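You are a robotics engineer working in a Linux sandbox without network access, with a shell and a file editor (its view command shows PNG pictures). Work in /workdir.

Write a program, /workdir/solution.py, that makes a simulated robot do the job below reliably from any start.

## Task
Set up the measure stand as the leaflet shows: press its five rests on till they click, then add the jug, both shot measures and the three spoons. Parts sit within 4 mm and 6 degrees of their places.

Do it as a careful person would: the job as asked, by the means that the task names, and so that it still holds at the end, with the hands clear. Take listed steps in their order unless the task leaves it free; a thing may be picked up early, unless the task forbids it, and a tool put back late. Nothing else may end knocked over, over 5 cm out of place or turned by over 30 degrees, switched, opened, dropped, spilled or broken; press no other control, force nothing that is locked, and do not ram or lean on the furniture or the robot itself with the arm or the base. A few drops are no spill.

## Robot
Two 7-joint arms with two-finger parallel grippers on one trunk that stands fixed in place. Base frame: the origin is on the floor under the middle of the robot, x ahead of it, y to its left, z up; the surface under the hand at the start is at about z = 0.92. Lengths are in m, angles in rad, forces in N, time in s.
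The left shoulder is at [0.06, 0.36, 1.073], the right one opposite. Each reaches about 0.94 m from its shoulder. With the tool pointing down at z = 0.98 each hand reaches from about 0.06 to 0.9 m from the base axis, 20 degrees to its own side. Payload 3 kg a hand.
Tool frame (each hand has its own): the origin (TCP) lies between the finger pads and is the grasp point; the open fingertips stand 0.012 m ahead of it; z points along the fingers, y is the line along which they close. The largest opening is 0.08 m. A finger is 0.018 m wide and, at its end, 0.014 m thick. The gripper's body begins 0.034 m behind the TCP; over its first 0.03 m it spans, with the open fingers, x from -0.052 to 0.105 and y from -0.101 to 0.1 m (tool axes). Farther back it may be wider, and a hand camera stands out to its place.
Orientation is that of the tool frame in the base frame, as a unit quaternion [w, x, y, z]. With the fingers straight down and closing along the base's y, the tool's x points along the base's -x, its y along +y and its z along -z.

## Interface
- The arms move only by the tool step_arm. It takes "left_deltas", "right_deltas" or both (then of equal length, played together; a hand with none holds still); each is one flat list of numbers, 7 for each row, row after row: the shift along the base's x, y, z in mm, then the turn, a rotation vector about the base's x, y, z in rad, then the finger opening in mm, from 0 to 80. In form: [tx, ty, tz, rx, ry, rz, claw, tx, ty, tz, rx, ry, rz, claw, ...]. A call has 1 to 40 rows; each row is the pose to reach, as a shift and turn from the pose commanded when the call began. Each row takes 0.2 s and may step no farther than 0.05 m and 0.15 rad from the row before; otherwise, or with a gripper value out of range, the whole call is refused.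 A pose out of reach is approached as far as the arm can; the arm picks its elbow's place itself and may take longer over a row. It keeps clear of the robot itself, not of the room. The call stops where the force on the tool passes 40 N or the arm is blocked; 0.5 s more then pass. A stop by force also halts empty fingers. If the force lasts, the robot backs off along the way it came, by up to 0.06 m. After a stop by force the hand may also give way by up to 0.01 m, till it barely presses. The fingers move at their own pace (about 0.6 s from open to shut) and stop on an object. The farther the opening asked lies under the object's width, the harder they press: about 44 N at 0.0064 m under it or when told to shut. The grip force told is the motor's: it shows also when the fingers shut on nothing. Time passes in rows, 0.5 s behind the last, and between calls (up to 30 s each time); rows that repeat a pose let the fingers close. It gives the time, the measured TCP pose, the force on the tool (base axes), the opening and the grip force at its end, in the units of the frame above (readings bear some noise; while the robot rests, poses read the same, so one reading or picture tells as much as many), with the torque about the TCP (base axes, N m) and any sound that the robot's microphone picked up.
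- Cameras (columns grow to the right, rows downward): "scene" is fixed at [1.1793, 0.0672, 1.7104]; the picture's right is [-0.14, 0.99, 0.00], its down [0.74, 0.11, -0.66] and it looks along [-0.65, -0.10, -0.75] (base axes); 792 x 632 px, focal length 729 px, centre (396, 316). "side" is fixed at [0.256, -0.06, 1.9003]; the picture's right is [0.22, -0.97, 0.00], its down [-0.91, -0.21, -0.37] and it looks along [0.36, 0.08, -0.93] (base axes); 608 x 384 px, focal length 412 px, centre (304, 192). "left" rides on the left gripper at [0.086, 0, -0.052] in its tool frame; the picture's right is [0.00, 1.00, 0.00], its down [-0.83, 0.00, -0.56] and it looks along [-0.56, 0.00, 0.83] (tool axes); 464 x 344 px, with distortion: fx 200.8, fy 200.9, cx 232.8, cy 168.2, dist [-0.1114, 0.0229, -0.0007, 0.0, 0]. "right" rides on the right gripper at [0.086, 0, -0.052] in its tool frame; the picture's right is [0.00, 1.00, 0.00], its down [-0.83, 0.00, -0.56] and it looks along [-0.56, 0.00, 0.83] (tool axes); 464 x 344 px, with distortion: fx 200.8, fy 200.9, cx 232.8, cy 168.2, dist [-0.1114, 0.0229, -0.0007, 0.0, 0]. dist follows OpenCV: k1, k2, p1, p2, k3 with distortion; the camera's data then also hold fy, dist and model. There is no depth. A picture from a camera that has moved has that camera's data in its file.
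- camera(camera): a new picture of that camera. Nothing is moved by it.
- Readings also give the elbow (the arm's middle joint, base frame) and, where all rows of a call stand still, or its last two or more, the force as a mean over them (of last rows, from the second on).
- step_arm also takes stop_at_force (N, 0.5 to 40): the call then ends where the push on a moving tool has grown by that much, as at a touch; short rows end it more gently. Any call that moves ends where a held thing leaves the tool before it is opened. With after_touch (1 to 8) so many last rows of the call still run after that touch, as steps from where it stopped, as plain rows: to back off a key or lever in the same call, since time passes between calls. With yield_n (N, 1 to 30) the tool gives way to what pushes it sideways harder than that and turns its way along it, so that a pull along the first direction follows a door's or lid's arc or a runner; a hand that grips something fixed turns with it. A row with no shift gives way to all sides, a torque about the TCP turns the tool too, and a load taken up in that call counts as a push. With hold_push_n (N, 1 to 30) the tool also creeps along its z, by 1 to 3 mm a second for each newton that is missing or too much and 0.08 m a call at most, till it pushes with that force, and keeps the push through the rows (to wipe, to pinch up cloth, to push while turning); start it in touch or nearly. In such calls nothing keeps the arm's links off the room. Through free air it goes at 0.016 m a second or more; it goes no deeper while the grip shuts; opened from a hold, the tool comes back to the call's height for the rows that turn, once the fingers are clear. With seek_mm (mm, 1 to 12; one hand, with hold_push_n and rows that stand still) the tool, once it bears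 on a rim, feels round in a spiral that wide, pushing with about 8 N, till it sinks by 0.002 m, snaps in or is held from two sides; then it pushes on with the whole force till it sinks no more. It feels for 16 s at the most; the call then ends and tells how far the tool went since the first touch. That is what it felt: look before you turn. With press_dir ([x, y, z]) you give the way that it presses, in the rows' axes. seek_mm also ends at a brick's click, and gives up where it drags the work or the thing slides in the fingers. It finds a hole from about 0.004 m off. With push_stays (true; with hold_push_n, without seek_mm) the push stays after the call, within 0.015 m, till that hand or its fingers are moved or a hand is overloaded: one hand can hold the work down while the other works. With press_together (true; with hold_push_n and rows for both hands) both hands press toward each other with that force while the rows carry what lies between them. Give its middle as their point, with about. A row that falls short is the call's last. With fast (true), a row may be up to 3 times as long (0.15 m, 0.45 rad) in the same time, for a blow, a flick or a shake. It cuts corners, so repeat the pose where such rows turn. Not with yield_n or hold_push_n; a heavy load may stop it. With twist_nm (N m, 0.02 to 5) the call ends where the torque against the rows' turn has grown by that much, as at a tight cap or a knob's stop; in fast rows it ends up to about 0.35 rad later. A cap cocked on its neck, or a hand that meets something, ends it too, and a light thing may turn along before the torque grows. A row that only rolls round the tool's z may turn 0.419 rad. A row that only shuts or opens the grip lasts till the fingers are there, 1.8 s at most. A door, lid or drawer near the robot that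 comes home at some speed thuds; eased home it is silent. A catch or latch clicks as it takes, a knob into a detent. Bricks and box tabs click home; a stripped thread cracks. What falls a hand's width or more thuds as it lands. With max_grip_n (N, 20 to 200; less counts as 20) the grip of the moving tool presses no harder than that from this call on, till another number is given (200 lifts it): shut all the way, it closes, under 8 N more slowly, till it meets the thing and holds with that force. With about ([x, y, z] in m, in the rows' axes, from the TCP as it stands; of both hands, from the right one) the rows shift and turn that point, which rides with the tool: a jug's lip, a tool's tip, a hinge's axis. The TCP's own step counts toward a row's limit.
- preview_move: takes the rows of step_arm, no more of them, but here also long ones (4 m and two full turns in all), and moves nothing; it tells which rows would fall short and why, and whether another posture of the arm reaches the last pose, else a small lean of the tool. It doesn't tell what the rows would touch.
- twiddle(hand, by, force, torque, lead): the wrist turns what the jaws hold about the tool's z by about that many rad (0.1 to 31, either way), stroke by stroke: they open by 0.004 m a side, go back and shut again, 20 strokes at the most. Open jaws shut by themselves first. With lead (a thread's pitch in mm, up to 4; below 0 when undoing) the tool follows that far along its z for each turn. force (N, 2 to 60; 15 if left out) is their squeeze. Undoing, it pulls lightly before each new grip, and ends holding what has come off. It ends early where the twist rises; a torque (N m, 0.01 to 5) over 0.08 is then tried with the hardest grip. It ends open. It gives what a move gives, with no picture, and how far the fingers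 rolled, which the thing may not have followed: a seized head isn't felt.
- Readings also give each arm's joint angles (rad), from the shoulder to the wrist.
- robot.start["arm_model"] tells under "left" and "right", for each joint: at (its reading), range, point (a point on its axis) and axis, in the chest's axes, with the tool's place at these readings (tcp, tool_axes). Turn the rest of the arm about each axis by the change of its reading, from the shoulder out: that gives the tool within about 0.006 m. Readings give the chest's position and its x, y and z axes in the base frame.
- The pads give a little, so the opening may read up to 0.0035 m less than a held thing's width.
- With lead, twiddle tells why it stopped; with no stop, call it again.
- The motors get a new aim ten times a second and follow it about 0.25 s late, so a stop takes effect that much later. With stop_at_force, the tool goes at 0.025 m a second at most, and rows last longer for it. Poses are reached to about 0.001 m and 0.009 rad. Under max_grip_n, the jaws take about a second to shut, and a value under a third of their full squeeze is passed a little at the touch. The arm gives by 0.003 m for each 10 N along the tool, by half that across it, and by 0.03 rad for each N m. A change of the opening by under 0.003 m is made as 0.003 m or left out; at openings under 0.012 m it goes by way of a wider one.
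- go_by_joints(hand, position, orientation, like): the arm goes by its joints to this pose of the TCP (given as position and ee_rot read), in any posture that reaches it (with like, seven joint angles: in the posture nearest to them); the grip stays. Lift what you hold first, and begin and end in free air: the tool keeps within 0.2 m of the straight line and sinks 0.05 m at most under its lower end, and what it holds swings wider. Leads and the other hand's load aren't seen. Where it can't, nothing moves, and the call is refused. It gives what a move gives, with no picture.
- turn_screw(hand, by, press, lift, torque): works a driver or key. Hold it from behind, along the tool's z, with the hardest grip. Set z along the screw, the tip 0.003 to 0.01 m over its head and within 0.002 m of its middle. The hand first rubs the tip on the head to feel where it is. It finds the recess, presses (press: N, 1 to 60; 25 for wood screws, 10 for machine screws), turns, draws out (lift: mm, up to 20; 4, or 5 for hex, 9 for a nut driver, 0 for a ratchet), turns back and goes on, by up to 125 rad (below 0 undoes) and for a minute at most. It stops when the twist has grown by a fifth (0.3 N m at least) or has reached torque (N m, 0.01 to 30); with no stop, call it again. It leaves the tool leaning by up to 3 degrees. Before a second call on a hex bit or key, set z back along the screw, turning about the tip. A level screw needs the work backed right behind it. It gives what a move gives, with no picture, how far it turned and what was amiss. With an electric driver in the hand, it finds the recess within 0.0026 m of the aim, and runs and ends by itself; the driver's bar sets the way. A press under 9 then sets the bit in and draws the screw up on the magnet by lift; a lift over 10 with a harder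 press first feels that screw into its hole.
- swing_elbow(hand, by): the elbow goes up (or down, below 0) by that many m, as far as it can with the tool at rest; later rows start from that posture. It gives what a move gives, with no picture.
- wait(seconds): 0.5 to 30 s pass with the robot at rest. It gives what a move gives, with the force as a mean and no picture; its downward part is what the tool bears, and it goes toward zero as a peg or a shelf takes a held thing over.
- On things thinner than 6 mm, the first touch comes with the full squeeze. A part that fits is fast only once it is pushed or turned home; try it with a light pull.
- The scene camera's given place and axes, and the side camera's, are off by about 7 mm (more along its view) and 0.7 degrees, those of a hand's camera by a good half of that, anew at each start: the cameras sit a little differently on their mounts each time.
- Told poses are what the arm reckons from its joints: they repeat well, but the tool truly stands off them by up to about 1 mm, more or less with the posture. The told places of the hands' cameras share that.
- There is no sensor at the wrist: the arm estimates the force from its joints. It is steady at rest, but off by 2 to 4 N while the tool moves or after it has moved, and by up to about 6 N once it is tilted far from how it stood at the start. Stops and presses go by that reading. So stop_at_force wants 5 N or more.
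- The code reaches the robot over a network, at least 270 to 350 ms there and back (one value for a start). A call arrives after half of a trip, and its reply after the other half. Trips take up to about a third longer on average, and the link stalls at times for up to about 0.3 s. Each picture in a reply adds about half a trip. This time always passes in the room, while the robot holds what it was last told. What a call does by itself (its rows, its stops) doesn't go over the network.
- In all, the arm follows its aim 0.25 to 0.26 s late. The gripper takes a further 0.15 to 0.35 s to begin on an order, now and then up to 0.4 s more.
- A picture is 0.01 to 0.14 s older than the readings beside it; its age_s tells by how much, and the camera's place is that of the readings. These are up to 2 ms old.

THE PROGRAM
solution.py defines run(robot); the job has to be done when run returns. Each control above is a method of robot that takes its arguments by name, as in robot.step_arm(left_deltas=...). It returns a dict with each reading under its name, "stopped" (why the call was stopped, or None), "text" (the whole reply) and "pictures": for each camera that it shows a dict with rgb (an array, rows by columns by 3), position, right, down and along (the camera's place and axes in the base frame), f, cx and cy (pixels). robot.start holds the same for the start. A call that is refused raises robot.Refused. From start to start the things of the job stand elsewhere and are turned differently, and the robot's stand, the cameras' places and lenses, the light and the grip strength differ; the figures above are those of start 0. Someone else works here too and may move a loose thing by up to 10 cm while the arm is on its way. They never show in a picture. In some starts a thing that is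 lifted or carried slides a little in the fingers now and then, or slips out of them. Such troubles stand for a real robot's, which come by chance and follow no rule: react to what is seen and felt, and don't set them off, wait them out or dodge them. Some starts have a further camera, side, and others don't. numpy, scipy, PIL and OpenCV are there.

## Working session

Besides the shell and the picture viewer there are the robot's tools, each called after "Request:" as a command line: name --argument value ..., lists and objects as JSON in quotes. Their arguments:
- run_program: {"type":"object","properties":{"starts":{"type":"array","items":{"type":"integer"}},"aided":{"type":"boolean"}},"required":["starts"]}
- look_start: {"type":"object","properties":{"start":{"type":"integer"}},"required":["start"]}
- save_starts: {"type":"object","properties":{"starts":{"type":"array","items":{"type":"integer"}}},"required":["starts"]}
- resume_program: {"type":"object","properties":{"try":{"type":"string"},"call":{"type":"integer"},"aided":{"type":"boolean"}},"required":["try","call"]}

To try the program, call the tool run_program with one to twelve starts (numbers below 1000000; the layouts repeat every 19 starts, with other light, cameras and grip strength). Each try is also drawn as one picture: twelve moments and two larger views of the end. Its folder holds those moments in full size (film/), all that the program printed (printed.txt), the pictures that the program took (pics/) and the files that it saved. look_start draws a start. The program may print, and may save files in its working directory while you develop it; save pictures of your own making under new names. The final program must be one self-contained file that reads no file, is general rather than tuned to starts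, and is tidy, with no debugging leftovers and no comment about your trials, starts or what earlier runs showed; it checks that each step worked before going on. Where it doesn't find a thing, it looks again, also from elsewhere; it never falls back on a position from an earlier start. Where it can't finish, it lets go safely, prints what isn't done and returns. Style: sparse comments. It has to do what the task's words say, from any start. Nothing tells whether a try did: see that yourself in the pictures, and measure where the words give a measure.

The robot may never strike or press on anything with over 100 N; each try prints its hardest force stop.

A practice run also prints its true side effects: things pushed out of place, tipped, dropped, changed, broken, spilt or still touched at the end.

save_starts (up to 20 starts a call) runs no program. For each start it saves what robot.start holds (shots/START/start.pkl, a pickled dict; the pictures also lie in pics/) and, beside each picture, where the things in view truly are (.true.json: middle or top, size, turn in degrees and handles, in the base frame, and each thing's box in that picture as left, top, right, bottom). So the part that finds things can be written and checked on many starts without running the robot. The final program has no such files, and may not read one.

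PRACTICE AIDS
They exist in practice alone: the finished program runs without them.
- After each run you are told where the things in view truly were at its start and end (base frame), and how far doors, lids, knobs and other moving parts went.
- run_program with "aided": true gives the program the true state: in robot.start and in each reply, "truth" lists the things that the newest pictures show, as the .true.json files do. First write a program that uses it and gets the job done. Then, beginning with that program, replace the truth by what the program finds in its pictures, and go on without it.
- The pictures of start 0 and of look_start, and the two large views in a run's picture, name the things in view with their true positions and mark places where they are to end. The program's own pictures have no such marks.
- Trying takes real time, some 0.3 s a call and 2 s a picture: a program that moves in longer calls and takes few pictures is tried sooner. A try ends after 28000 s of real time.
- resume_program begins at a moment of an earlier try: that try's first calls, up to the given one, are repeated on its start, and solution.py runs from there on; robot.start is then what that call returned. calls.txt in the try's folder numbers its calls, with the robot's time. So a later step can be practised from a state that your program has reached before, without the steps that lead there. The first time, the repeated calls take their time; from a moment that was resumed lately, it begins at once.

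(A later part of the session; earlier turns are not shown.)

```bash
cd /workdir; cat src/a_geom.py src/b_shapes.py
```

```text
"""Sets up the measure stand as its leaflet shows.

Parts are found by fitting their shapes to the hand cameras' pictures. Poses are 4x4 matrices in
the base frame; a part's origin is the middle of its underside, with z up.
"""
import copy
import dataclasses
import itertools

import cv2
import numpy as np
from scipy.ndimage import maximum_filter1d
from scipy.spatial import ConvexHull
from scipy.spatial.transform import Rotation

MM = 0.001
DEG = np.pi / 180
X, Y, Z = np.eye(3)
DOWN = np.diag([-1.0, 1, -1, 1])
HANDS = ("right", "left")


class Trouble(Exception):
    """A step did not work; the scene has to be looked at again."""


# ---------------------------------------------------------------- geometry

def first(item):
    return item[0]


def unit(v):
    return v / np.maximum(np.linalg.norm(v, axis=-1, keepdims=True), 1e-12)


def shift(*xyz):
    pose = np.eye(4)
    pose[:3, 3] = xyz[0] if len(xyz) == 1 else xyz
    return pose


def turn(vector, about=None):
    pose = np.eye(4)
    pose[:3, :3] = cv2.Rodrigues(np.asarray(vector, float))[0]
    if about is not None:
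        pose[:3, 3] = about - pose[:3, :3] @ about
    return pose


def inv(pose):
    out = np.eye(4)
    out[:3, :3] = pose[:3, :3].T
    out[:3, 3] = -out[:3, :3] @ pose[:3, 3]
    return out


def apply(pose, points):
    return np.asarray(points) @ pose[:3, :3].T + pose[:3, 3]


def offset(a, b):
    """The turn and the shift, in base axes, that lead from pose a to pose b."""
    return np.r_[Rotation.from_matrix(b[:3, :3] @ a[:3, :3].T).as_rotvec(), b[:3, 3] - a[:3, 3]]


def nudge(pose, step):
    return shift(step[3:]) @ turn(step[:3], pose[:3, 3]) @ pose


def distance(a, b):
    step = offset(a, b)
    return np.linalg.norm(step[3:]), np.linalg.norm(step[:3])


def wrap(angle, period=2 * np.pi):
    return (angle + period / 2) % period - period / 2


def yaw_of(pose):
    return np.arctan2(pose[..., 1, 0] - pose[..., 0, 1], pose[..., 0, 0] + pose[..., 1, 1])


def tilt_of(pose):
    return np.arccos(np.clip(pose[..., 2, 2], -1, 1))


def swing(a, b):
    """The least turn that takes direction a to direction b."""
    axis = np.cross(a, b)
    return turn(unit(axis) * np.arctan2(np.linalg.norm(axis), a @ b))


def directions(spacing):
    """Unit vectors spread evenly, about this angle apart."""
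    n = int(4 * np.pi / spacing ** 2)
    z, angle = np.linspace(1, -1, n), np.arange(n) * np.pi * (3 - np.sqrt(5))
    return np.c_[np.sqrt(1 - z * z) * np.cos(angle), np.sqrt(1 - z * z) * np.sin(angle), z]


def disc(radius, step, levels=(0,)):
    """Shifts on a grid within a level circle, at each of these heights."""
    ticks = np.arange(-int(radius / step + 0.01), int(radius / step + 0.01) + 1) * step
    return np.array([(x, y, z) for x in ticks for y in ticks for z in levels if np.hypot(x, y) <= radius * 1.2])


def box(xs, ys, zs):
    return np.array(list(itertools.product(xs, ys, zs)), float) * MM


def circle(r, z, x=0, y=0, ry=None, n=36):
    a = np.arange(n) * 2 * np.pi / n
    return np.c_[x + r * np.cos(a), y + (ry or r) * np.sin(a), np.full(n, z)] * MM


def lathe(profile, x=0, y=0, n=36):
    return np.vstack([circle(r, z, x, y, n=n) for r, z in profile])


# ---------------------------------------------------------------- shapes (sizes in mm)

class Shape:
    """Convex solids, whose joint outline shows, and wires: edges seen from the side they face.

    An edge's sign is 1 where the shape's colour lies inside it, -1 where outside, 0 if unknown.
    """

    def __init__(self, solids, wires=(), colour=None, glass=()):
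        self.solids, self.wires, self.colour = solids, wires, colour
        self.bulk = [*solids, *glass]
        self.corners = np.vstack(self.bulk)
        self.middle = (self.corners.min(0) + self.corners.max(0)) / 2
        self.pivot = wires[0][0][1:].mean(0) if wires else self.middle
        self.radius = np.linalg.norm(self.corners - self.middle, axis=1).max()

    def edges(self, relative, spacing):
        """Points, tangents and signs along the edges that a camera sees."""
        def flatten(points):
            seen = apply(relative, points)
            return seen[:, :2] / np.maximum(seen[:, 2:], 0.005)

        def walk(path):
            length = np.r_[0, np.cumsum(np.linalg.norm(np.diff(np.clip(flatten(path), -3, 3), axis=0), axis=1))]
            at = np.arange(min(spacing, length[-1]) / 2, length[-1], spacing)
            i = np.clip(np.searchsorted(length, at) - 1, 0, len(path) - 2)
            share = (at - length[i]) / np.maximum(length[i + 1] - length[i], 1e-9)
            return path[i] + share[:, None] * (path[i + 1] - path[i]), path[i + 1] - path[i]

        hulls, found = [], []
        for solid in self.solids:
            flat = flatten(solid)
            ring = cv2.convexHull(flat.astype(np.float32), returnPoints=False)[:, 0]
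            ring = np.r_[ring, ring[0]]
            outward = unit(np.diff(flat[ring], axis=0))[:, ::-1] * [1, -1]
            hulls.append((outward, (outward * flat[ring[:-1]]).sum(1)))
            found.append(walk(solid[ring]))
        owner = np.concatenate([np.full(len(p), i) for i, (p, _) in enumerate(found)])
        points, tangents = (np.vstack(a) for a in zip(*found))
        if len(hulls) > 1:
            normals = unit(flatten(points + 1e-3 * tangents) - flatten(points))[:, ::-1] * [1, -1]
            beside = flatten(points) + normals * 0.8 / FOCAL
            free = np.ones(len(points), bool)
            for i, (outward, limit) in enumerate(hulls):
                free &= (owner == i) | ((beside @ outward.T - limit).max(1) > 0)
            points, tangents = points[free], tangents[free]
        signs = np.ones(len(points))
        eye = inv(relative)[:3, 3]
        for wire, facing, sign in self.wires:
            if unit(eye - wire.mean(0)) @ facing > 0.15:
                more = walk(wire)
                points, tangents = np.vstack([points, more[0]]), np.vstack([tangents, more[1]])
                signs = np.r_[signs, np.full(len(more[0]), sign)]
        return points, tangents, signs


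def loop(points, facing=Z, sign=0):
    return np.vstack([points[::-1], points[-1:]]), facing, sign


def finger_solids(gap):
    """The fingers in the tool frame."""
    half = gap / MM / 2
    finger = [np.vstack([box((-9, 9), (half, half + 14), (12,)), box((-9, 9), (half, half + 15), (-6,))]),
              np.vstack([box((-9, 9), (half + 7, half + 15), (-4,)), box((-10.5, 10.5), (half + 8, half + 26.5), (-28,))]),
              box((-10.5, 10.5), (half, half + 26.5), (-24, -40))]
    return finger + [solid * [1, -1, 1] for solid in finger]


def fork_shape():
    corners = ((3, 24.3), (8.3, 24.3), (10.3, 37.9), (8.3, 37.9), (3, 30.8))
    prong = np.array([(x, y, z) for x, z in corners for y in (-2.9, 2.9)]) * MM
    return Shape([lathe([(8.45, 0), (8.45, 24.3)], n=24), prong, prong * [-1, 1, 1]], colour="brass")


def handle_rest_shape():
    blocks = (((-41.8, 41.8), 27.3), ((-14, 14), 33.9), ((33.2, 41.8), 33.9), ((-41.8, -33.2), 33.9))
    return Shape([box(xs, (-7, 7), (0, top)) for xs, top in blocks], colour="black")


def cup_shape(radius, height):
    return Shape([lathe([(radius, 0), (radius, height)])], [loop(circle(radius - 3.1, height))], "black")


def measure_shape(height):
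    return Shape([lathe([(18.35, 0), (18.35, height)])], [loop(circle(17.9, height))])


def spoon_shape(radius, depth, length):
    bowl = lathe([(radius * np.sin(a), depth * (1 - np.cos(a))) for a in np.linspace(0.2, np.pi / 2, 6)], n=28)
    return Shape([bowl, box((-7.3, 7.3), (radius - 1, length), (depth - 1.4, depth))],
                 [loop(circle(radius - 1, depth))])


def bar_spoon_shape():
    """Its origin is the middle of the shaft."""
    def rod(radius, start, end, n):
        return lathe([(radius, start), (radius, end)], n=n)[:, [0, 2, 1]]

    bowl = np.vstack([circle(14 * np.sin(a), 1 - 8.5 * np.cos(a), 0, -116, 21 * np.sin(a), 28)
                      for a in np.linspace(0.2, np.pi / 2, 4)])
    return Shape([bowl, rod(1.8, -96, 136, 8), rod(12.8, 134.8, 136.8, 24)],
                 [loop(circle(13.3, 1, 0, -116, 20.3))], "glitter")


def jug_shape():
    """Its handle points along y; of the clear body only the rim shows."""
    def rim(radius):
        points = circle(radius, 108, n=72)
        spout = np.exp(-(np.arctan2(points[:, 0], -points[:, 1]) / (18 * DEG)) ** 2)
        points[:, :2] *= 1 + spout[:, None] * 12.3 / radius
        return points

    ball = lathe([(5.9 * np.sin(a), 5.9 * np.cos(a)) for a in np.linspace(0.15, 3, 7)], n=12)
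    path = np.array([(0, 54, 98.8), (0, 75, 99), (0, 90.4, 88), (0, 90, 65), (0, 87.2, 36), (0, 72, 27.7), (0, 47, 24)])
    handle = [np.vstack([ball + a * MM, ball + b * MM]) for a, b in zip(path, path[1:])]
    return Shape(handle, [loop(rim(51), Z, 1), loop(rim(48.6), Z, -1)], "dark", [np.vstack([circle(38, 0), rim(51)])])


STAND_TOP, PEG_TOP = 14, 21.7
RINGS = {"jug": (16, 105, 40), "double measure": (40, 25, 20), "single measure": (-8, -12, 20)}
PEGS = ((-52, 90), (-52, -60), (46, -75), (-18, -75), (37.3, -135), (-9.8, -135))


def stand_shape():
    wires = [loop(circle(3.05, PEG_TOP, x, y, n=16), Z, -1) for x, y in PEGS]
    for x, y, r in RINGS.values():
        wires += [loop(circle(r - 0.25, PEG_TOP, x, y, n=64), Z, 1), loop(circle(r + 3.15, PEG_TOP, x, y, n=64), Z, -1)]
    return Shape([box((-67.2, 67.2), (-164.6, 164.6), (0, STAND_TOP - 0.4))], wires, "dark")


def ring_solids(x, y, radius):
    inner, outer = (circle(r, PEG_TOP, x, y, n=20) for r in (radius, radius + 3.3))
    return list(np.stack([inner, outer, np.roll(inner, 1, 0), np.roll(outer, 1, 0)], 1))


STAND = stand_shape()
STAND_BULK = [box((-67.5, 67.5), (-165, 165), (0, STAND_TOP)), *(circle(3, PEG_TOP, *peg) for peg in PEGS),
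              *(solid for ring in RINGS.values() for solid in ring_solids(*ring))]
BOARD = Shape([box((-25, 25), (-155, 155), (0, 8))], glass=[circle(3, 12, 0, y) for y in (135, 90, 35, -25, -73, -137)])
```

```bash
cd /workdir; cat src/c_vision.py src/d_find.py
```

```text
# ---------------------------------------------------------------- pictures

FOCAL, MIDDLE, SIZE = 200.0, np.array([260.0, 182.0]), (520, 364)
TABLE = 0.92
AREA, CELL, GRID = np.array([[0.15, -0.75], [1.05, 0.85]]), 2 * MM, (450, 800)


class View:
    """A hand camera's picture, undistorted and white-balanced."""

    def __init__(self, picture, hand, tool, gap, mounts):
        self.hand, self.tool, self.gap, self.mounts = hand, tool, gap, mounts
        axes = np.c_[picture["right"], picture["down"], picture["along"]]
        self.told = shift(picture["position"])
        self.told[:3, :3] = Rotation.from_matrix(axes).as_matrix()
        lens = np.array([[picture["f"], 0, picture["cx"]],
                         [0, picture.get("fy", picture["f"]), picture["cy"]], [0, 0, 1]])
        ideal = np.array([[FOCAL, 0, MIDDLE[0]], [0, FOCAL, MIDDLE[1]], [0, 0, 1]])
        u, v = cv2.initUndistortRectifyMap(lens, np.array(picture.get("dist", [0.0] * 5), float),
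                                           None, ideal, SIZE, cv2.CV_32F)
        rgb = np.ascontiguousarray(picture["rgb"], np.float32)
        rgb = cv2.remap(rgb, u, v, cv2.INTER_CUBIC, borderMode=cv2.BORDER_REPLICATE)
        rows, columns = picture["rgb"].shape[:2]
        self.framed = (u > 2) & (u < columns - 3) & (v > 2) & (v < rows - 3)
        self.framed[[0, -1]] = self.framed[:, [0, -1]] = False
        self.framed[int(MIDDLE[1] + 0.72 * FOCAL):] = False
        self.clear = self.framed & ~grow(self.cover([apply(tool, solid) for solid in finger_solids(gap)]), 3)
        self.rgb, self.cache = np.clip(rgb, 0, 255) / self._white(rgb), {}

    def without(self, solids, outlines=(), colour=None):
        """The view less what these solids cover, the edges of these (shape, pose) pairs and what has this colour."""
        lines = grow(self.tone(colour) > 0.5, 1) if colour else np.zeros(SIZE[::-1], bool)
        for shape, pose in outlines:
            u, v = np.round(Contour(shape, pose, self, 1.0).uv).astype(int).T
            lines[v, u] = True
        view = copy.copy(self)
        view.cache = {}
        view.clear = self.clear & ~grow(self.cover(solids), 2) & ~grow(lines, 1)
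        return view

    def _white(self, rgb):
        pixels = rgb[::3, ::3][self.clear[::3, ::3]]
        pale = pixels[pixels.min(1) >= np.percentile(pixels.min(1), 70)]
        return np.maximum(np.median(pale, 0), 30).astype(np.float32)

    @property
    def pose(self):
        return self.told @ self.mounts[self.hand]

    def project(self, points):
        seen = apply(inv(self.pose), points)
        return FOCAL * seen[..., :2] / np.maximum(seen[..., 2:], 0.005) + MIDDLE

    def cover(self, solids):
        mask = np.zeros(SIZE[::-1], np.uint8)
        for solid in solids:
            if apply(inv(self.pose), solid)[:, 2].min() > 0.005:
                hull = cv2.convexHull(np.clip(self.project(solid), -4000, 4000).astype(np.float32))
                cv2.fillConvexPoly(mask, np.round(hull * 8).astype(np.int32), 1, shift=3)
        return mask > 0

    def from_above(self, image, height):
        """An image laid out on a level plane, and how much it counts there."""
        camera = inv(self.pose)
        lens = np.array([[FOCAL, 0, MIDDLE[0]], [0, FOCAL, MIDDLE[1]], [0, 0, 1]])
        plane = lens @ np.c_[camera[:3, 1] * CELL, camera[:3, 0] * CELL, apply(camera, [*AREA[0], height])]
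        rays = np.dstack([*np.meshgrid(*(np.arange(n) for n in SIZE)), np.ones(SIZE[::-1])]) @ np.linalg.inv(lens).T
        weight = (ramp(-unit(rays) @ self.pose[2, :3], 0.5, 0.75) * self.clear).astype(np.float32)
        return [cv2.warpPerspective(a, plane, GRID[::-1], flags=cv2.INTER_LINEAR | cv2.WARP_INVERSE_MAP)
                for a in (image, weight)]

    def tone(self, colour):
        """How well each pixel has this colour, from 0 to 1."""
        if colour not in self.cache:
            r, g, b = cv2.GaussianBlur(self.rgb, (0, 0), 0.7).transpose(2, 0, 1)
            self.cache[colour] = COLOURS[colour](r, g, b).astype(np.float32)
        return self.cache[colour]

    def slope(self, colour):
        """A tone's gradient (with no colour, the edges of any kind) and whether the pixel is clear."""
        if ("slope", colour) not in self.cache:
            if colour:
                field = np.dstack(gradient(self.tone(colour), 1.2)) * 3.5
            else:
                field = edge_field(self.rgb)
            self.cache["slope", colour] = np.dstack([field * self.clear[..., None], self.clear]).astype(np.float32)
        return self.cache["slope", colour]


def grow(mask, pixels):
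    return cv2.dilate(mask.astype(np.uint8), np.ones((2 * pixels + 1, 2 * pixels + 1), np.uint8)) > 0


def gradient(image, blur):
    image = cv2.GaussianBlur(image, (0, 0), blur)
    return [cv2.Sobel(image, -1, *d, scale=0.125) for d in ((1, 0), (0, 1))]


def edge_field(rgb):
    """Edges of either sign, as vectors of twice their normal's angle."""
    gx, gy = gradient(rgb, 0.6)
    mean = np.full((1, 3), 1 / 3, np.float32)
    along, across = cv2.transform(gx * gx - gy * gy, mean), cv2.transform(2 * gx * gy, mean)
    field = np.dstack([along, across]) / (cv2.magnitude(along, across) + 0.025 ** 2)[..., None]
    return cv2.GaussianBlur(field, (0, 0), 0.7)


def ramp(value, zero, one):
    return np.clip((value - zero) / (one - zero), 0, 1)


COLOURS = {
    "dark": lambda r, g, b: 3 * (1 - r),
    "black": lambda r, g, b: ramp(g, 0.55, 0.38) * ramp((r + 0.05) / (b + 0.05), 1.33, 1.16),
    "brass": lambda r, g, b: ramp((g - b) / (r + 0.05), 0.255, 0.34) * ramp(r - b, 0.1, 0.2),
    "glitter": lambda r, g, b: ramp(np.sqrt(np.abs(cv2.cornerMinEigenVal(np.ascontiguousarray(g), 3))), 0.004, 0.02),
    "walnut": lambda r, g, b: ramp((r + 0.02) / (g + 0.02), 1.12, 1.25) * ramp(g, 0.65, 0.5),
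    "beech": lambda r, g, b: ramp((r + 0.02) / (b + 0.02), 1.3, 1.5) * ramp(g, 0.35, 0.5),
}


def pick(image, uv):
    """The pixels nearest to these places."""
    u = np.clip((uv[..., 0] + 0.5).astype(np.int32), 0, SIZE[0] - 1)
    v = np.clip((uv[..., 1] + 0.5).astype(np.int32), 0, SIZE[1] - 1)
    return image[v, u]


def sample(image, uv):
    uv = uv.astype(np.float32)
    return cv2.remap(image, uv[..., 0], uv[..., 1], cv2.INTER_LINEAR)


class Contour:
    """Where a shape's edges should be in a view: points, pixels and outward normals."""

    def __init__(self, shape, pose, view, spacing=3.0, masked=True):
        camera = view.pose
        relative = inv(camera) @ pose
        points, tangents, signs = shape.edges(relative, spacing / FOCAL)
        seen, tangents = apply(relative, points), tangents @ relative[:3, :3].T
        depth = np.maximum(seen[:, 2:], 0.005)
        flat = seen[:, :2] / depth
        along = unit(tangents[:, :2] - flat * tangents[:, 2:])
        normal = np.c_[along[:, 1], -along[:, 0]]
        uv = FOCAL * flat + MIDDLE
        keep = pick(view.clear if masked else view.framed, uv) & (seen[:, 2] > 0.02)
        self.uv, self.normal, self.signs, self.seen, self.points = uv, normal, signs, seen, apply(camera, seen)
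        self.pull_seen = FOCAL * np.c_[normal, -(normal * flat).sum(1)] / depth
        self.pull = self.pull_seen @ camera[:3, :3].T
        self.keep(keep)

    def keep(self, which):
        for name, values in list(vars(self).items()):
            setattr(self, name, values[which])

    def search(self, view, reach, colour=None):
        """How far out along each normal the picture's edge lies (px), and how clear it is."""
        steps = np.arange(-reach - 1.5, reach + 1.6, 0.5)
        line = self.uv[:, None] + steps[:, None] * self.normal[:, None]
        side = self.normal[:, None, ::-1] * [1, -1]
        image = view.tone(colour) if colour else view.rgb
        profile = sum(sample(image, line + k * side) for k in (-1, 0, 1)) / 3
        change = profile[:, :-2] - profile[:, 2:]
        edge = change * self.signs[:, None] * 0.3 if colour else np.sqrt((change ** 2).mean(2))
        edge = np.maximum(edge, 0) * pick(view.clear, line[:, 1:-1])
        before, peak, after = edge[:, :-2], edge[:, 1:-1], edge[:, 2:]
        strength = peak / (peak + 0.04) * (peak > before) * (peak >= after) * (peak > 0.012)
        best = np.argmax(strength * np.exp(-0.7 * (steps[2:-2] / reach) ** 2), 1)
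        at = np.arange(len(best)), best
        bend = np.minimum(before[at] - 2 * peak[at] + after[at], -1e-6)
        return steps[2:-2][best] + np.clip(0.25 * (before[at] - after[at]) / bend, -0.3, 0.3), strength[at]


def spread(turns, shifts):
    return np.r_[np.broadcast_to(turns, 3) * DEG, np.broadcast_to(shifts, 3) * MM]


def fit(shape, pose, views, slack, reaches=(4, 3, 2, 2, 1.5), colour=None, calibrate=False, prior=None, axes=np.eye(3)):
    """Moves a pose till the shape's edges lie on the pictures' edges.

    slack is how far it may stray from the prior, in these axes; with calibrate the cameras' mounts are fitted too.
    """
    prior = pose if prior is None else prior
    hands = sorted({v.hand for v in views}) if calibrate else []
    stiffness = np.diag(np.r_[slack, np.tile(spread(0.5, (4, 4, 8)), len(hands))] ** -2.0)
    both = np.kron(np.eye(2), axes)
    stiffness[:6, :6] = both @ stiffness[:6, :6] @ both.T
    for reach in reaches:
        strayed = np.concatenate([offset(prior, pose)] + [offset(np.eye(4), views[0].mounts[h]) for h in hands])
        normal, pull = stiffness.copy(), -stiffness @ strayed
        for view in views:
            contour = Contour(shape, pose, view)
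            if len(contour.uv) < 4:
                continue
            gap, strength = contour.search(view, reach, colour)
            weight = strength ** 2 / (1 + (gap / (0.45 * reach)) ** 2) ** 2
            rows = np.zeros((len(gap), len(stiffness)))
            rows[:, :6] = np.c_[np.cross(contour.points - pose[:3, 3], contour.pull), contour.pull]
            if calibrate:
                at = 6 + 6 * hands.index(view.hand)
                rows[:, at:at + 6] = -np.c_[np.cross(contour.seen, contour.pull_seen), contour.pull_seen]
            normal += (rows.T * weight) @ rows
            pull += (rows.T * weight) @ gap
        step = np.linalg.solve(normal, pull)
        pose = nudge(pose, step[:6])
        for i, hand in enumerate(hands):
            mounts = views[0].mounts
            mounts[hand] = mounts[hand] @ nudge(np.eye(4), step[6 + 6 * i:12 + 6 * i])
    return pose


# ---------------------------------------------------------------- searching

def peaks(score, apart, least, count):
    """The places on the table where a map is highest."""
    score, found = score.copy(), []
    while len(found) < count:
        _, top, _, (j, i) = cv2.minMaxLoc(score)
        if top < least:
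            break
        found.append(np.array([*(AREA[0] + np.array([i, j]) * CELL), TABLE]))
        cv2.circle(score, (j, i), int(apart / CELL), -1, -1)
    return found


def colour_map(views, colour, height):
    layers = [view.from_above(view.tone(colour), height) for view in views]
    return sum(tone * weight for tone, weight in layers) / (sum(weight for _, weight in layers) + 0.2)


def outline_map(shape, lie, views):
    """Where a shape's rim, or else its outline from above, is found in the views."""
    if lie[2, 2] > 0.7:
        path = shape.wires[0][0]
        points, tangents = (path[1:] + path[:-1]) / 2, np.diff(path, axis=0)
    else:
        points, tangents, _ = shape.edges(inv(shift(0, 0, 1) @ DOWN) @ lie, 3 * MM)
    points, tangents = apply(lie, points), tangents @ lie[:3, :3].T
    layers = [view.from_above(view.rgb, TABLE + np.median(points[:, 2])) for view in views]
    field = sum(edge_field(rgb) * weight[..., None] for rgb, weight in layers)
    field /= (sum(weight for _, weight in layers) + 0.3)[..., None]
    radii = np.hypot(points[:, 0], points[:, 1])
    half, best = int(radii.max() / CELL) + 2, np.zeros(GRID, np.float32)
    for yaw in np.arange(0, 2 * np.pi, 0.003 / np.clip(np.ptp(radii), 0.0001, 0.02)):
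        cells = np.round(apply(turn(Z * yaw), points)[:, :2] / CELL).astype(int) + half
        doubled = np.exp(-2j * (np.arctan2(tangents[:, 1], tangents[:, 0]) + yaw)) / len(points)
        kernel = np.zeros((2 * half + 1, 2 * half + 1), complex)
        np.add.at(kernel, tuple(cells.T), doubled)
        best = np.maximum(best, cv2.filter2D(field[..., 0], -1, kernel.real) + cv2.filter2D(field[..., 1], -1, kernel.imag))
    return best


def sweep(shape, poses, views, slides=np.zeros((1, 3))):
    """Tries each pose with these shifts; gives (score, pose) at its best place, best first."""
    ranked = []
    for pose in poses:
        total, count = np.zeros(len(slides)), np.full(len(slides), 10.0)
        for view in views:
            contour = Contour(shape, pose, view, 4.0, masked=False)
            if shape.colour:
                contour.keep(contour.signs != 0)
            if len(contour.uv) < 4:
                continue
            seen = contour.seen.astype(np.float32) + (slides @ view.pose[:3, :3]).astype(np.float32)[:, None]
            uv = FOCAL * seen[..., :2] / np.maximum(seen[..., 2:], 0.005) + MIDDLE.astype(np.float32)
            field = cv2.remap(view.slope(shape.colour), uv, None, cv2.INTER_NEAREST)
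            nx, ny = contour.normal.T.astype(np.float32)
            if shape.colour:
                value = np.clip(-(field[..., 0] * nx + field[..., 1] * ny) * contour.signs, -1, 0.8)
            else:
                value = field[..., 0] * (nx * nx - ny * ny) + field[..., 1] * (2 * nx * ny)
            total += value.sum(1)
            count += (field[..., 2].sum(1) + len(nx)) / 2
        best = np.argmax(total / count)
        ranked.append((total[best] / count[best], shift(slides[best]) @ pose))
    return sorted(ranked, key=first, reverse=True)


def agreement(shape, pose, views):
    """The share of a shape's edges that the pictures show, less where its colour is missing."""
    found = count = 0
    for view in views:
        contour = Contour(shape, pose, view)
        if shape.colour:
            contour.keep(contour.signs != 0)
        if len(contour.uv) < 4:
            continue
        gap, strength = contour.search(view, 1.5)
        value = ramp(strength, 0.25, 0.55) * np.exp(-(gap / 1.2) ** 2)
        if shape.colour == "glitter":
            value *= pick(view.tone("glitter"), contour.uv)
        if shape.colour in ("black", "brass"):
            inside = view.cover([apply(pose, s) for s in shape.solids]) & view.clear
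            beside = pick(view.tone(shape.colour), contour.uv + 2.5 * contour.normal)
            value *= (1 - 0.6 * beside) * ramp(view.tone(shape.colour)[inside].sum() / (inside.sum() + 1), 0.2, 0.65)
        found, count = found + value.sum(), count + len(value)
    return found / (count + 10)


def find_slab(shape, colour, views):
    """A long board lying on the table, roughly crosswise."""
    size = np.ptp(shape.solids[0], axis=0)
    score = cv2.blur(colour_map(views, colour, TABLE + 0.01), (int(size[1] / CELL), int(size[0] / CELL)))
    outline, best = Shape(shape.solids, colour=colour), (0, None)
    for seed in peaks(score, 0.08, 0.25, 2):
        poses = [shift(seed) @ turn(Z * yaw * DEG) for yaw in range(-40, 41, 2)]
        best = max(best, sweep(outline, poses, views, disc(0.04, 0.004))[0], key=first)
    if best[0] < 0.2:
        return None
    slack = spread((0.05, 0.05, 3), (8, 8, 0.2))
    pose = fit(outline, best[1], views, slack, (8, 6, 4), colour)
    pose = sweep(outline, [pose @ shift(Y * along) for along in np.arange(-0.06, 0.06, 0.003)], views)[0][1]
    return fit(outline, pose, views, slack, (6, 4, 3), colour)


def fit_stand(views, calibrate):
    """Finds the stand in one hand's views; with calibrate also how that hand's camera sits on its mount."""
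    mounts, hand = views[0].mounts, views[0].hand
    guesses = [pose for pose in (find_slab(STAND, "walnut", [view]) for view in views) if pose is not None]
    prior = nudge(guesses[0], np.median([offset(guesses[0], guess) for guess in guesses], 0))
    prior[2, 3] = TABLE
    slab, slack, found = Shape(STAND.solids), spread((0.05, 0.05, 3), (10, 10, 0.7)), []
    stages = ((slab, "walnut", (16, 12, 8, 6, 4)), (slab, "dark", (8, 6, 4)), (STAND, "dark", (6, 5, 4, 3, 2, 2)))
    for mount in [shift(Z * depth * MM) for depth in (0, -8, 8)] if calibrate else [mounts[hand]]:
        mounts[hand], stand = mount, prior
        for shape, colour, reaches in stages:
            stand = fit(shape, stand, views, slack, reaches, colour, calibrate, prior)
        found.append((agreement(STAND, stand, views), stand, mounts[hand]))
    _, stand, mounts[hand] = max(found, key=first)
    stand = fit(STAND, stand, views, slack, (4, 3, 3, 2, 2, 2, 1.5, 1.5), "dark", calibrate, prior)
    return agreement(STAND, stand, views), stand
```

```bash
cd /workdir; cat src/e_arm.py src/f_space.py
```

```text
# ---------------------------------------------------------------- arms

def tool_pose(position, yaw=0.0, pitch=0.0, roll=0.0):
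    """Fingers down; a positive pitch swings them toward the camera's side."""
    return shift(position) @ turn(Z * yaw) @ turn(X * roll) @ turn(Y * pitch) @ DOWN


class Arm:
    def __init__(self, rig, hand):
        self.rig, self.hand = rig, hand
        self.side = 1 if hand == "left" else -1
        self.opening, self.loaded, self.shunned = 0.08, False, []
        self.parking = tool_pose([0.35, 0.55 * self.side, 1.22])
        start = rig.robot.start
        self.shoulder = start["chest position"] + start["arm_model"][hand]["point"][0] @ np.array(start["chest axes"])

    def reading(self, name):
        return np.array(self.rig.reply[f"{self.hand}_{name}"], float)

    @property
    def pose(self):
        pose = shift(self.reading("position"))
        pose[:3, :3] = Rotation.from_quat(np.roll(self.reading("ee_rot"), -1)).as_matrix()
        return pose

    @property
    def gap(self):
        return float(self.reading("finger_gap"))

    @property
    def empty(self):
        return self.gap < 0.7 * MM or "left the tool" in str(self.rig.reply.get("stopped"))

    def wrist(self, poses):
        """Where the forearm ends at these tool poses."""
        along = poses[..., :3, 2]
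        flange = poses[..., :3, 3] - 0.207 * along
        back = self.shoulder - flange
        return flange + 0.088 * unit(back - (back * along).sum(-1, keepdims=True) * along)

    def stretch(self, poses):
        """How far the arm is stretched at these tool poses: 0 is folded, 1 is straight."""
        return (np.linalg.norm(self.wrist(poses) - self.shoulder, axis=-1) - 0.22) / (0.719 - 0.22)

    def reaches(self, poses):
        return np.abs(self.stretch(poses) - 0.53) < 0.45

    def elbow_room(self, poses):
        """How far the wrist is from the other arm's shoulder."""
        ends = (self.wrist(poses), poses[..., :3, 3] - 0.207 * poses[..., :3, 2])
        return np.min([np.linalg.norm(end[..., :2] - self.shoulder[:2] * [1, -1], axis=-1) for end in ends], 0)

    def twist(self, poses):
        """How far the wrist is wound from the middle of its range."""
        reach = poses[..., :3, 3] - self.shoulder
        return wrap(yaw_of(poses @ DOWN) - np.arctan2(reach[..., 1], reach[..., 0]) + self.side * np.pi / 4)

    def wind(self, pose):
        """The pose's yaw, counted within the wrist's range, and its lean."""
        reach = pose[:3, 3] - self.shoulder
        yaw = np.arctan2(reach[1], reach[0]) - self.side * np.pi / 4 + self.twist(pose)
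        return yaw, Rotation.from_matrix((turn(-Z * yaw) @ pose @ DOWN)[:3, :3]).as_rotvec()

    def between(self, a, b, speed=0.045, spin=0.14):
        """Poses from a to b that never wind the wrist past its ends."""
        (yaw_a, lean_a), (yaw_b, lean_b) = self.wind(a), self.wind(b)
        if abs(wrap(yaw_b - yaw_a)) < 0.3:
            yaw_b = yaw_a + wrap(yaw_b - yaw_a)
        n = int(max(distance(a, b)[0] / speed, (abs(yaw_b - yaw_a) + np.linalg.norm(lean_b - lean_a)) / spin)) + 1
        return [shift(a[:3, 3] + k * (b - a)[:3, 3]) @ turn(Z * (yaw_a + k * (yaw_b - yaw_a)))
                @ turn(lean_a + k * (lean_b - lean_a)) @ DOWN for k in np.arange(1, n + 1) / n]

    def path(self, waypoints, speed=0.045, spin=0.14):
        path = [self.pose]
        for waypoint in waypoints:
            path += self.between(path[-1], waypoint, speed, spin)
        return path[1:]

    def rows(self, poses):
        here, rows, last = self.pose, [], np.zeros(3)
        for pose in poses:
            step = offset(here, pose)
            last = min((step[:3] + k * 2 * np.pi * unit(step[:3]) for k in (0, 1, -1)),
                       key=lambda vector: np.linalg.norm(vector - last))
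            rows += [*(step[3:] / MM), *last, self.opening / MM]
        return {f"{self.hand}_deltas": [float(x) for x in rows]}

    def send(self, poses, **options):
        for i in range(0, len(poses), 20):
            rows = self.rows(self.between(self.pose, poses[i], 0.048, 0.145)[:-1] + poses[i:i + 20])
            reply = self.rig.call("step_arm", **rows, **options)
            if self.loaded and self.empty:
                self.loaded = False
                raise Trouble("it slipped out of the fingers")
            if reply["stopped"]:
                break
        return reply

    def move(self, *waypoints, speed=0.045, **options):
        return self.send(self.path(waypoints, speed), **options)

    def can_follow(self, waypoints):
        try:
            reply = self.rig.robot.preview_move(**self.rows(self.path(waypoints, 0.2, 0.6)))
        except self.rig.robot.Refused:
            return False
        return "would fall short" not in reply["text"]

    def touch(self, target, force):
        """Goes gently toward a pose; gives how far short of it something stopped the tool."""
        self.move(target, speed=0.005, stop_at_force=force)
        return distance(self.pose, target)[0]

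    def push(self, force, **options):
        return self.send([self.pose] * 10, hold_push_n=force, press_dir=[0, 0, -1], **options)

    def relax(self):
        """Takes back what the aim lies beyond a thing that the tool presses down on."""
        load = self.reading("force")[2]
        if load > 6:
            self.send([shift(Z * 0.55 * MM * (load - 3)) @ self.pose] * 2)

    def unwind(self):
        self.rig.call("go_by_joints", hand=self.hand, position=self.pose[:3, 3].tolist(), orientation=[0, 0, 1, 0],
                      like=[-0.5, -0.6, 0, 2.3, 0, 1.3, -0.5])

    def settle(self, target):
        """Takes out what the arm lags behind its aim."""
        for _ in range(3):
            gone, turned = distance(self.pose, target)
            if gone < 0.45 * MM and turned < 0.006 or gone > 0.01:
                return
            self.send([target])

    def set_fingers(self, opening):
        self.opening, self.loaded = float(np.clip(opening, 0, 0.08)), False
        self.send([self.pose] * 2)


class Rig:
    """The robot, with its latest reply."""

    def __init__(self, robot):
        self.robot, self.reply = robot, robot.start
        self.arms = {hand: Arm(self, hand) for hand in HANDS}
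        self.mounts = {hand: np.eye(4) for hand in HANDS}
        self.clicked = False

    def call(self, name, **arguments):
        try:
            self.reply = getattr(self.robot, name)(**arguments)
        except self.robot.Refused as refusal:
            raise Trouble(f"{name} was refused: {refusal}")
        self.clicked |= any(word in str(self.reply.get("heard")) for word in ("snap", "click"))
        return self.reply

    def look(self, hand):
        arm = self.arms[hand]
        picture = self.robot.camera(camera=hand)["pictures"][hand]
        return View(picture, hand, arm.pose, arm.gap, self.mounts)


# ---------------------------------------------------------------- free space

LEAFLET = [box((x, 215), (-212, 212), (max((x - 78) / 0.51, 30),)) for x in range(79, 215, 2)]
# The bar's other things, in the stand's frame: bottles and shaker behind, tools and fruit at the sides.
SURROUNDINGS = [*(circle(41, 300, 224, y) for y in (273, 393, 503)), box((224, 400), (-900, 900), (300,)),
                box((184, 400), (560, 900), (300,)), box((148, 224), (-900, -212), (200,)),
                box((-60, 150), (-900, -203), (16,)), box((-152, 0), (-900, -323), (24,)),
                box((-250, 200), (610, 900), (80,))]


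def skin(solid, spacing):
    """Points all over a convex solid."""
    points = []
    for a, b, c in solid[ConvexHull(solid, qhull_options="QJ").simplices]:
        n = int(np.linalg.norm([b - a, c - b, a - c], axis=1).max() / spacing) + 1
        i, j = np.triu_indices(n + 1)
        points.append(a + (np.outer(i, b - a) + np.outer(j - i, c - a)) / n)
    points = np.vstack([solid, *points])
    thinned = np.unique(np.round(points / spacing).astype(int), axis=0, return_index=True)[1]
    return np.vstack([solid, points[thinned]])


CAMERA = apply(shift(0.086, 0, -0.052) @ turn(-Y * 34 * DEG), box((-13, 13), (-13, 13), (0, -26)))
BODY = np.vstack([skin(solid, 0.011) for solid in (
    box((-32, 32), (-102, 102), (-35, -100)), box((-52, -32), (-18, 18), (-45.5, -100)),
    CAMERA, box((32, 108), (-13, 13), (-75, -125)))]
    + [skin(lathe([(45, -100), (62, -150), (75, -270)], n=16), 0.025)])
FINGER = np.vstack([skin(solid, 0.004) for solid in finger_solids(0)[:3]])


def finger_points(gap):
    finger = FINGER + Y * gap / 2
    return np.vstack([finger, finger * [1, -1, 1]])


FINGER_SWEEP = np.vstack([finger_points(gap) for gap in (0, 0.04, 0.08)])


class Space:
    """A height map of what stands on the table."""

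    def __init__(self, anchor, solids):
        heights = np.zeros(GRID, np.float32)
        solids = [apply(anchor, solid) for solid in LEAFLET + SURROUNDINGS] + list(solids)
        for solid in sorted(solids, key=lambda s: s[:, 2].max()):
            hull = cv2.convexHull(((solid[:, :2] - AREA[0]) / CELL)[:, ::-1].astype(np.float32))
            cv2.fillConvexPoly(heights, np.round(hull * 8).astype(np.int32), float(solid[:, 2].max() - TABLE), shift=3)
        self.heights, self.grown = heights, {0: heights}

    def height(self, spot):
        return -self.room(np.array([[*spot[:2], TABLE]]), 0)

    def levels(self, spot, radius, highest):
        """The heights over the table at which something near this spot may rest."""
        reach = int(radius / CELL)
        i, j = np.clip((spot[:2] - AREA[0]) / CELL, reach, np.array(GRID) - reach - 1).astype(int)
        near = np.minimum(self.heights[i - reach:i + reach + 1, j - reach:j + reach + 1], highest)
        return np.arange(near.min(), near.max() + 0.002, 0.004)

    def room(self, points, margin):
        """How far the lowest of these points is over what lies within the margin (in cells) of it."""
        if margin not in self.grown:
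            reach = np.arange(-margin, margin + 1)
            disc = np.hypot(*np.meshgrid(reach, reach)) <= margin + 0.3
            self.grown[margin] = cv2.dilate(self.heights, disc.astype(np.uint8))
        heights = self.grown[margin]
        i, j = (np.clip(((points[..., k] - AREA[0, k]) / CELL + 0.5).astype(np.int32), 0, heights.shape[k] - 1)
                for k in (0, 1))
        return (points[..., 2] - TABLE - heights[i, j]).min(-1)

    def room_at(self, poses, points, margin):
        poses = np.asarray(poses, np.float32)
        return self.room(points.astype(np.float32) @ poses[..., :3, :3].swapaxes(-1, -2) + poses[..., None, :3, 3], margin)

    def safe_height(self, poses, load=None):
        """The least heights of the TCP at which the hand, open or with its load, passes freely."""
        poses = np.asarray(poses)
        points, spare = (FINGER_SWEEP, 0.01) if load is None else (load, 0.02)
        return poses[..., 2, 3] - np.minimum(self.room_at(poses, BODY, 7) - 0.016, self.room_at(poses, points, 5) - spare)

    def above(self, pose, rise=0.0, load=None):
        """The first free pose straight over this one."""
        return at_height(shift(Z * rise) @ pose, self.safe_height(pose, load))

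    def route(self, arm, start, goal, load=None):
        """Poses that lead up, across and down, no higher than need be."""
        ways = []
        for corner in (goal, shift((start - goal)[:3, 3]) @ goal, shift((goal - start)[:3, 3]) @ start):
            way = [start, *arm.between(start, corner, 0.03), *arm.between(corner, goal, 0.03)]
            heights = maximum_filter1d(self.safe_height(way, load), 3)
            if load is None and distance(start, goal)[0] > 0.12:
                heights = np.maximum(heights, TABLE + 0.135)
            heights = np.minimum(np.maximum.accumulate(heights), np.maximum.accumulate(heights[::-1])[::-1])
            way = [at_height(pose, height) for pose, height in zip(way, heights)]
            ways.append((heights.max() + 0.015 * bool(ways) + (not arm.reaches(np.array(way)).all()), way))
        return min(ways, key=first)[1]


def at_height(pose, height):
    return shift(0, 0, max(height - pose[2, 3], 0)) @ pose
```

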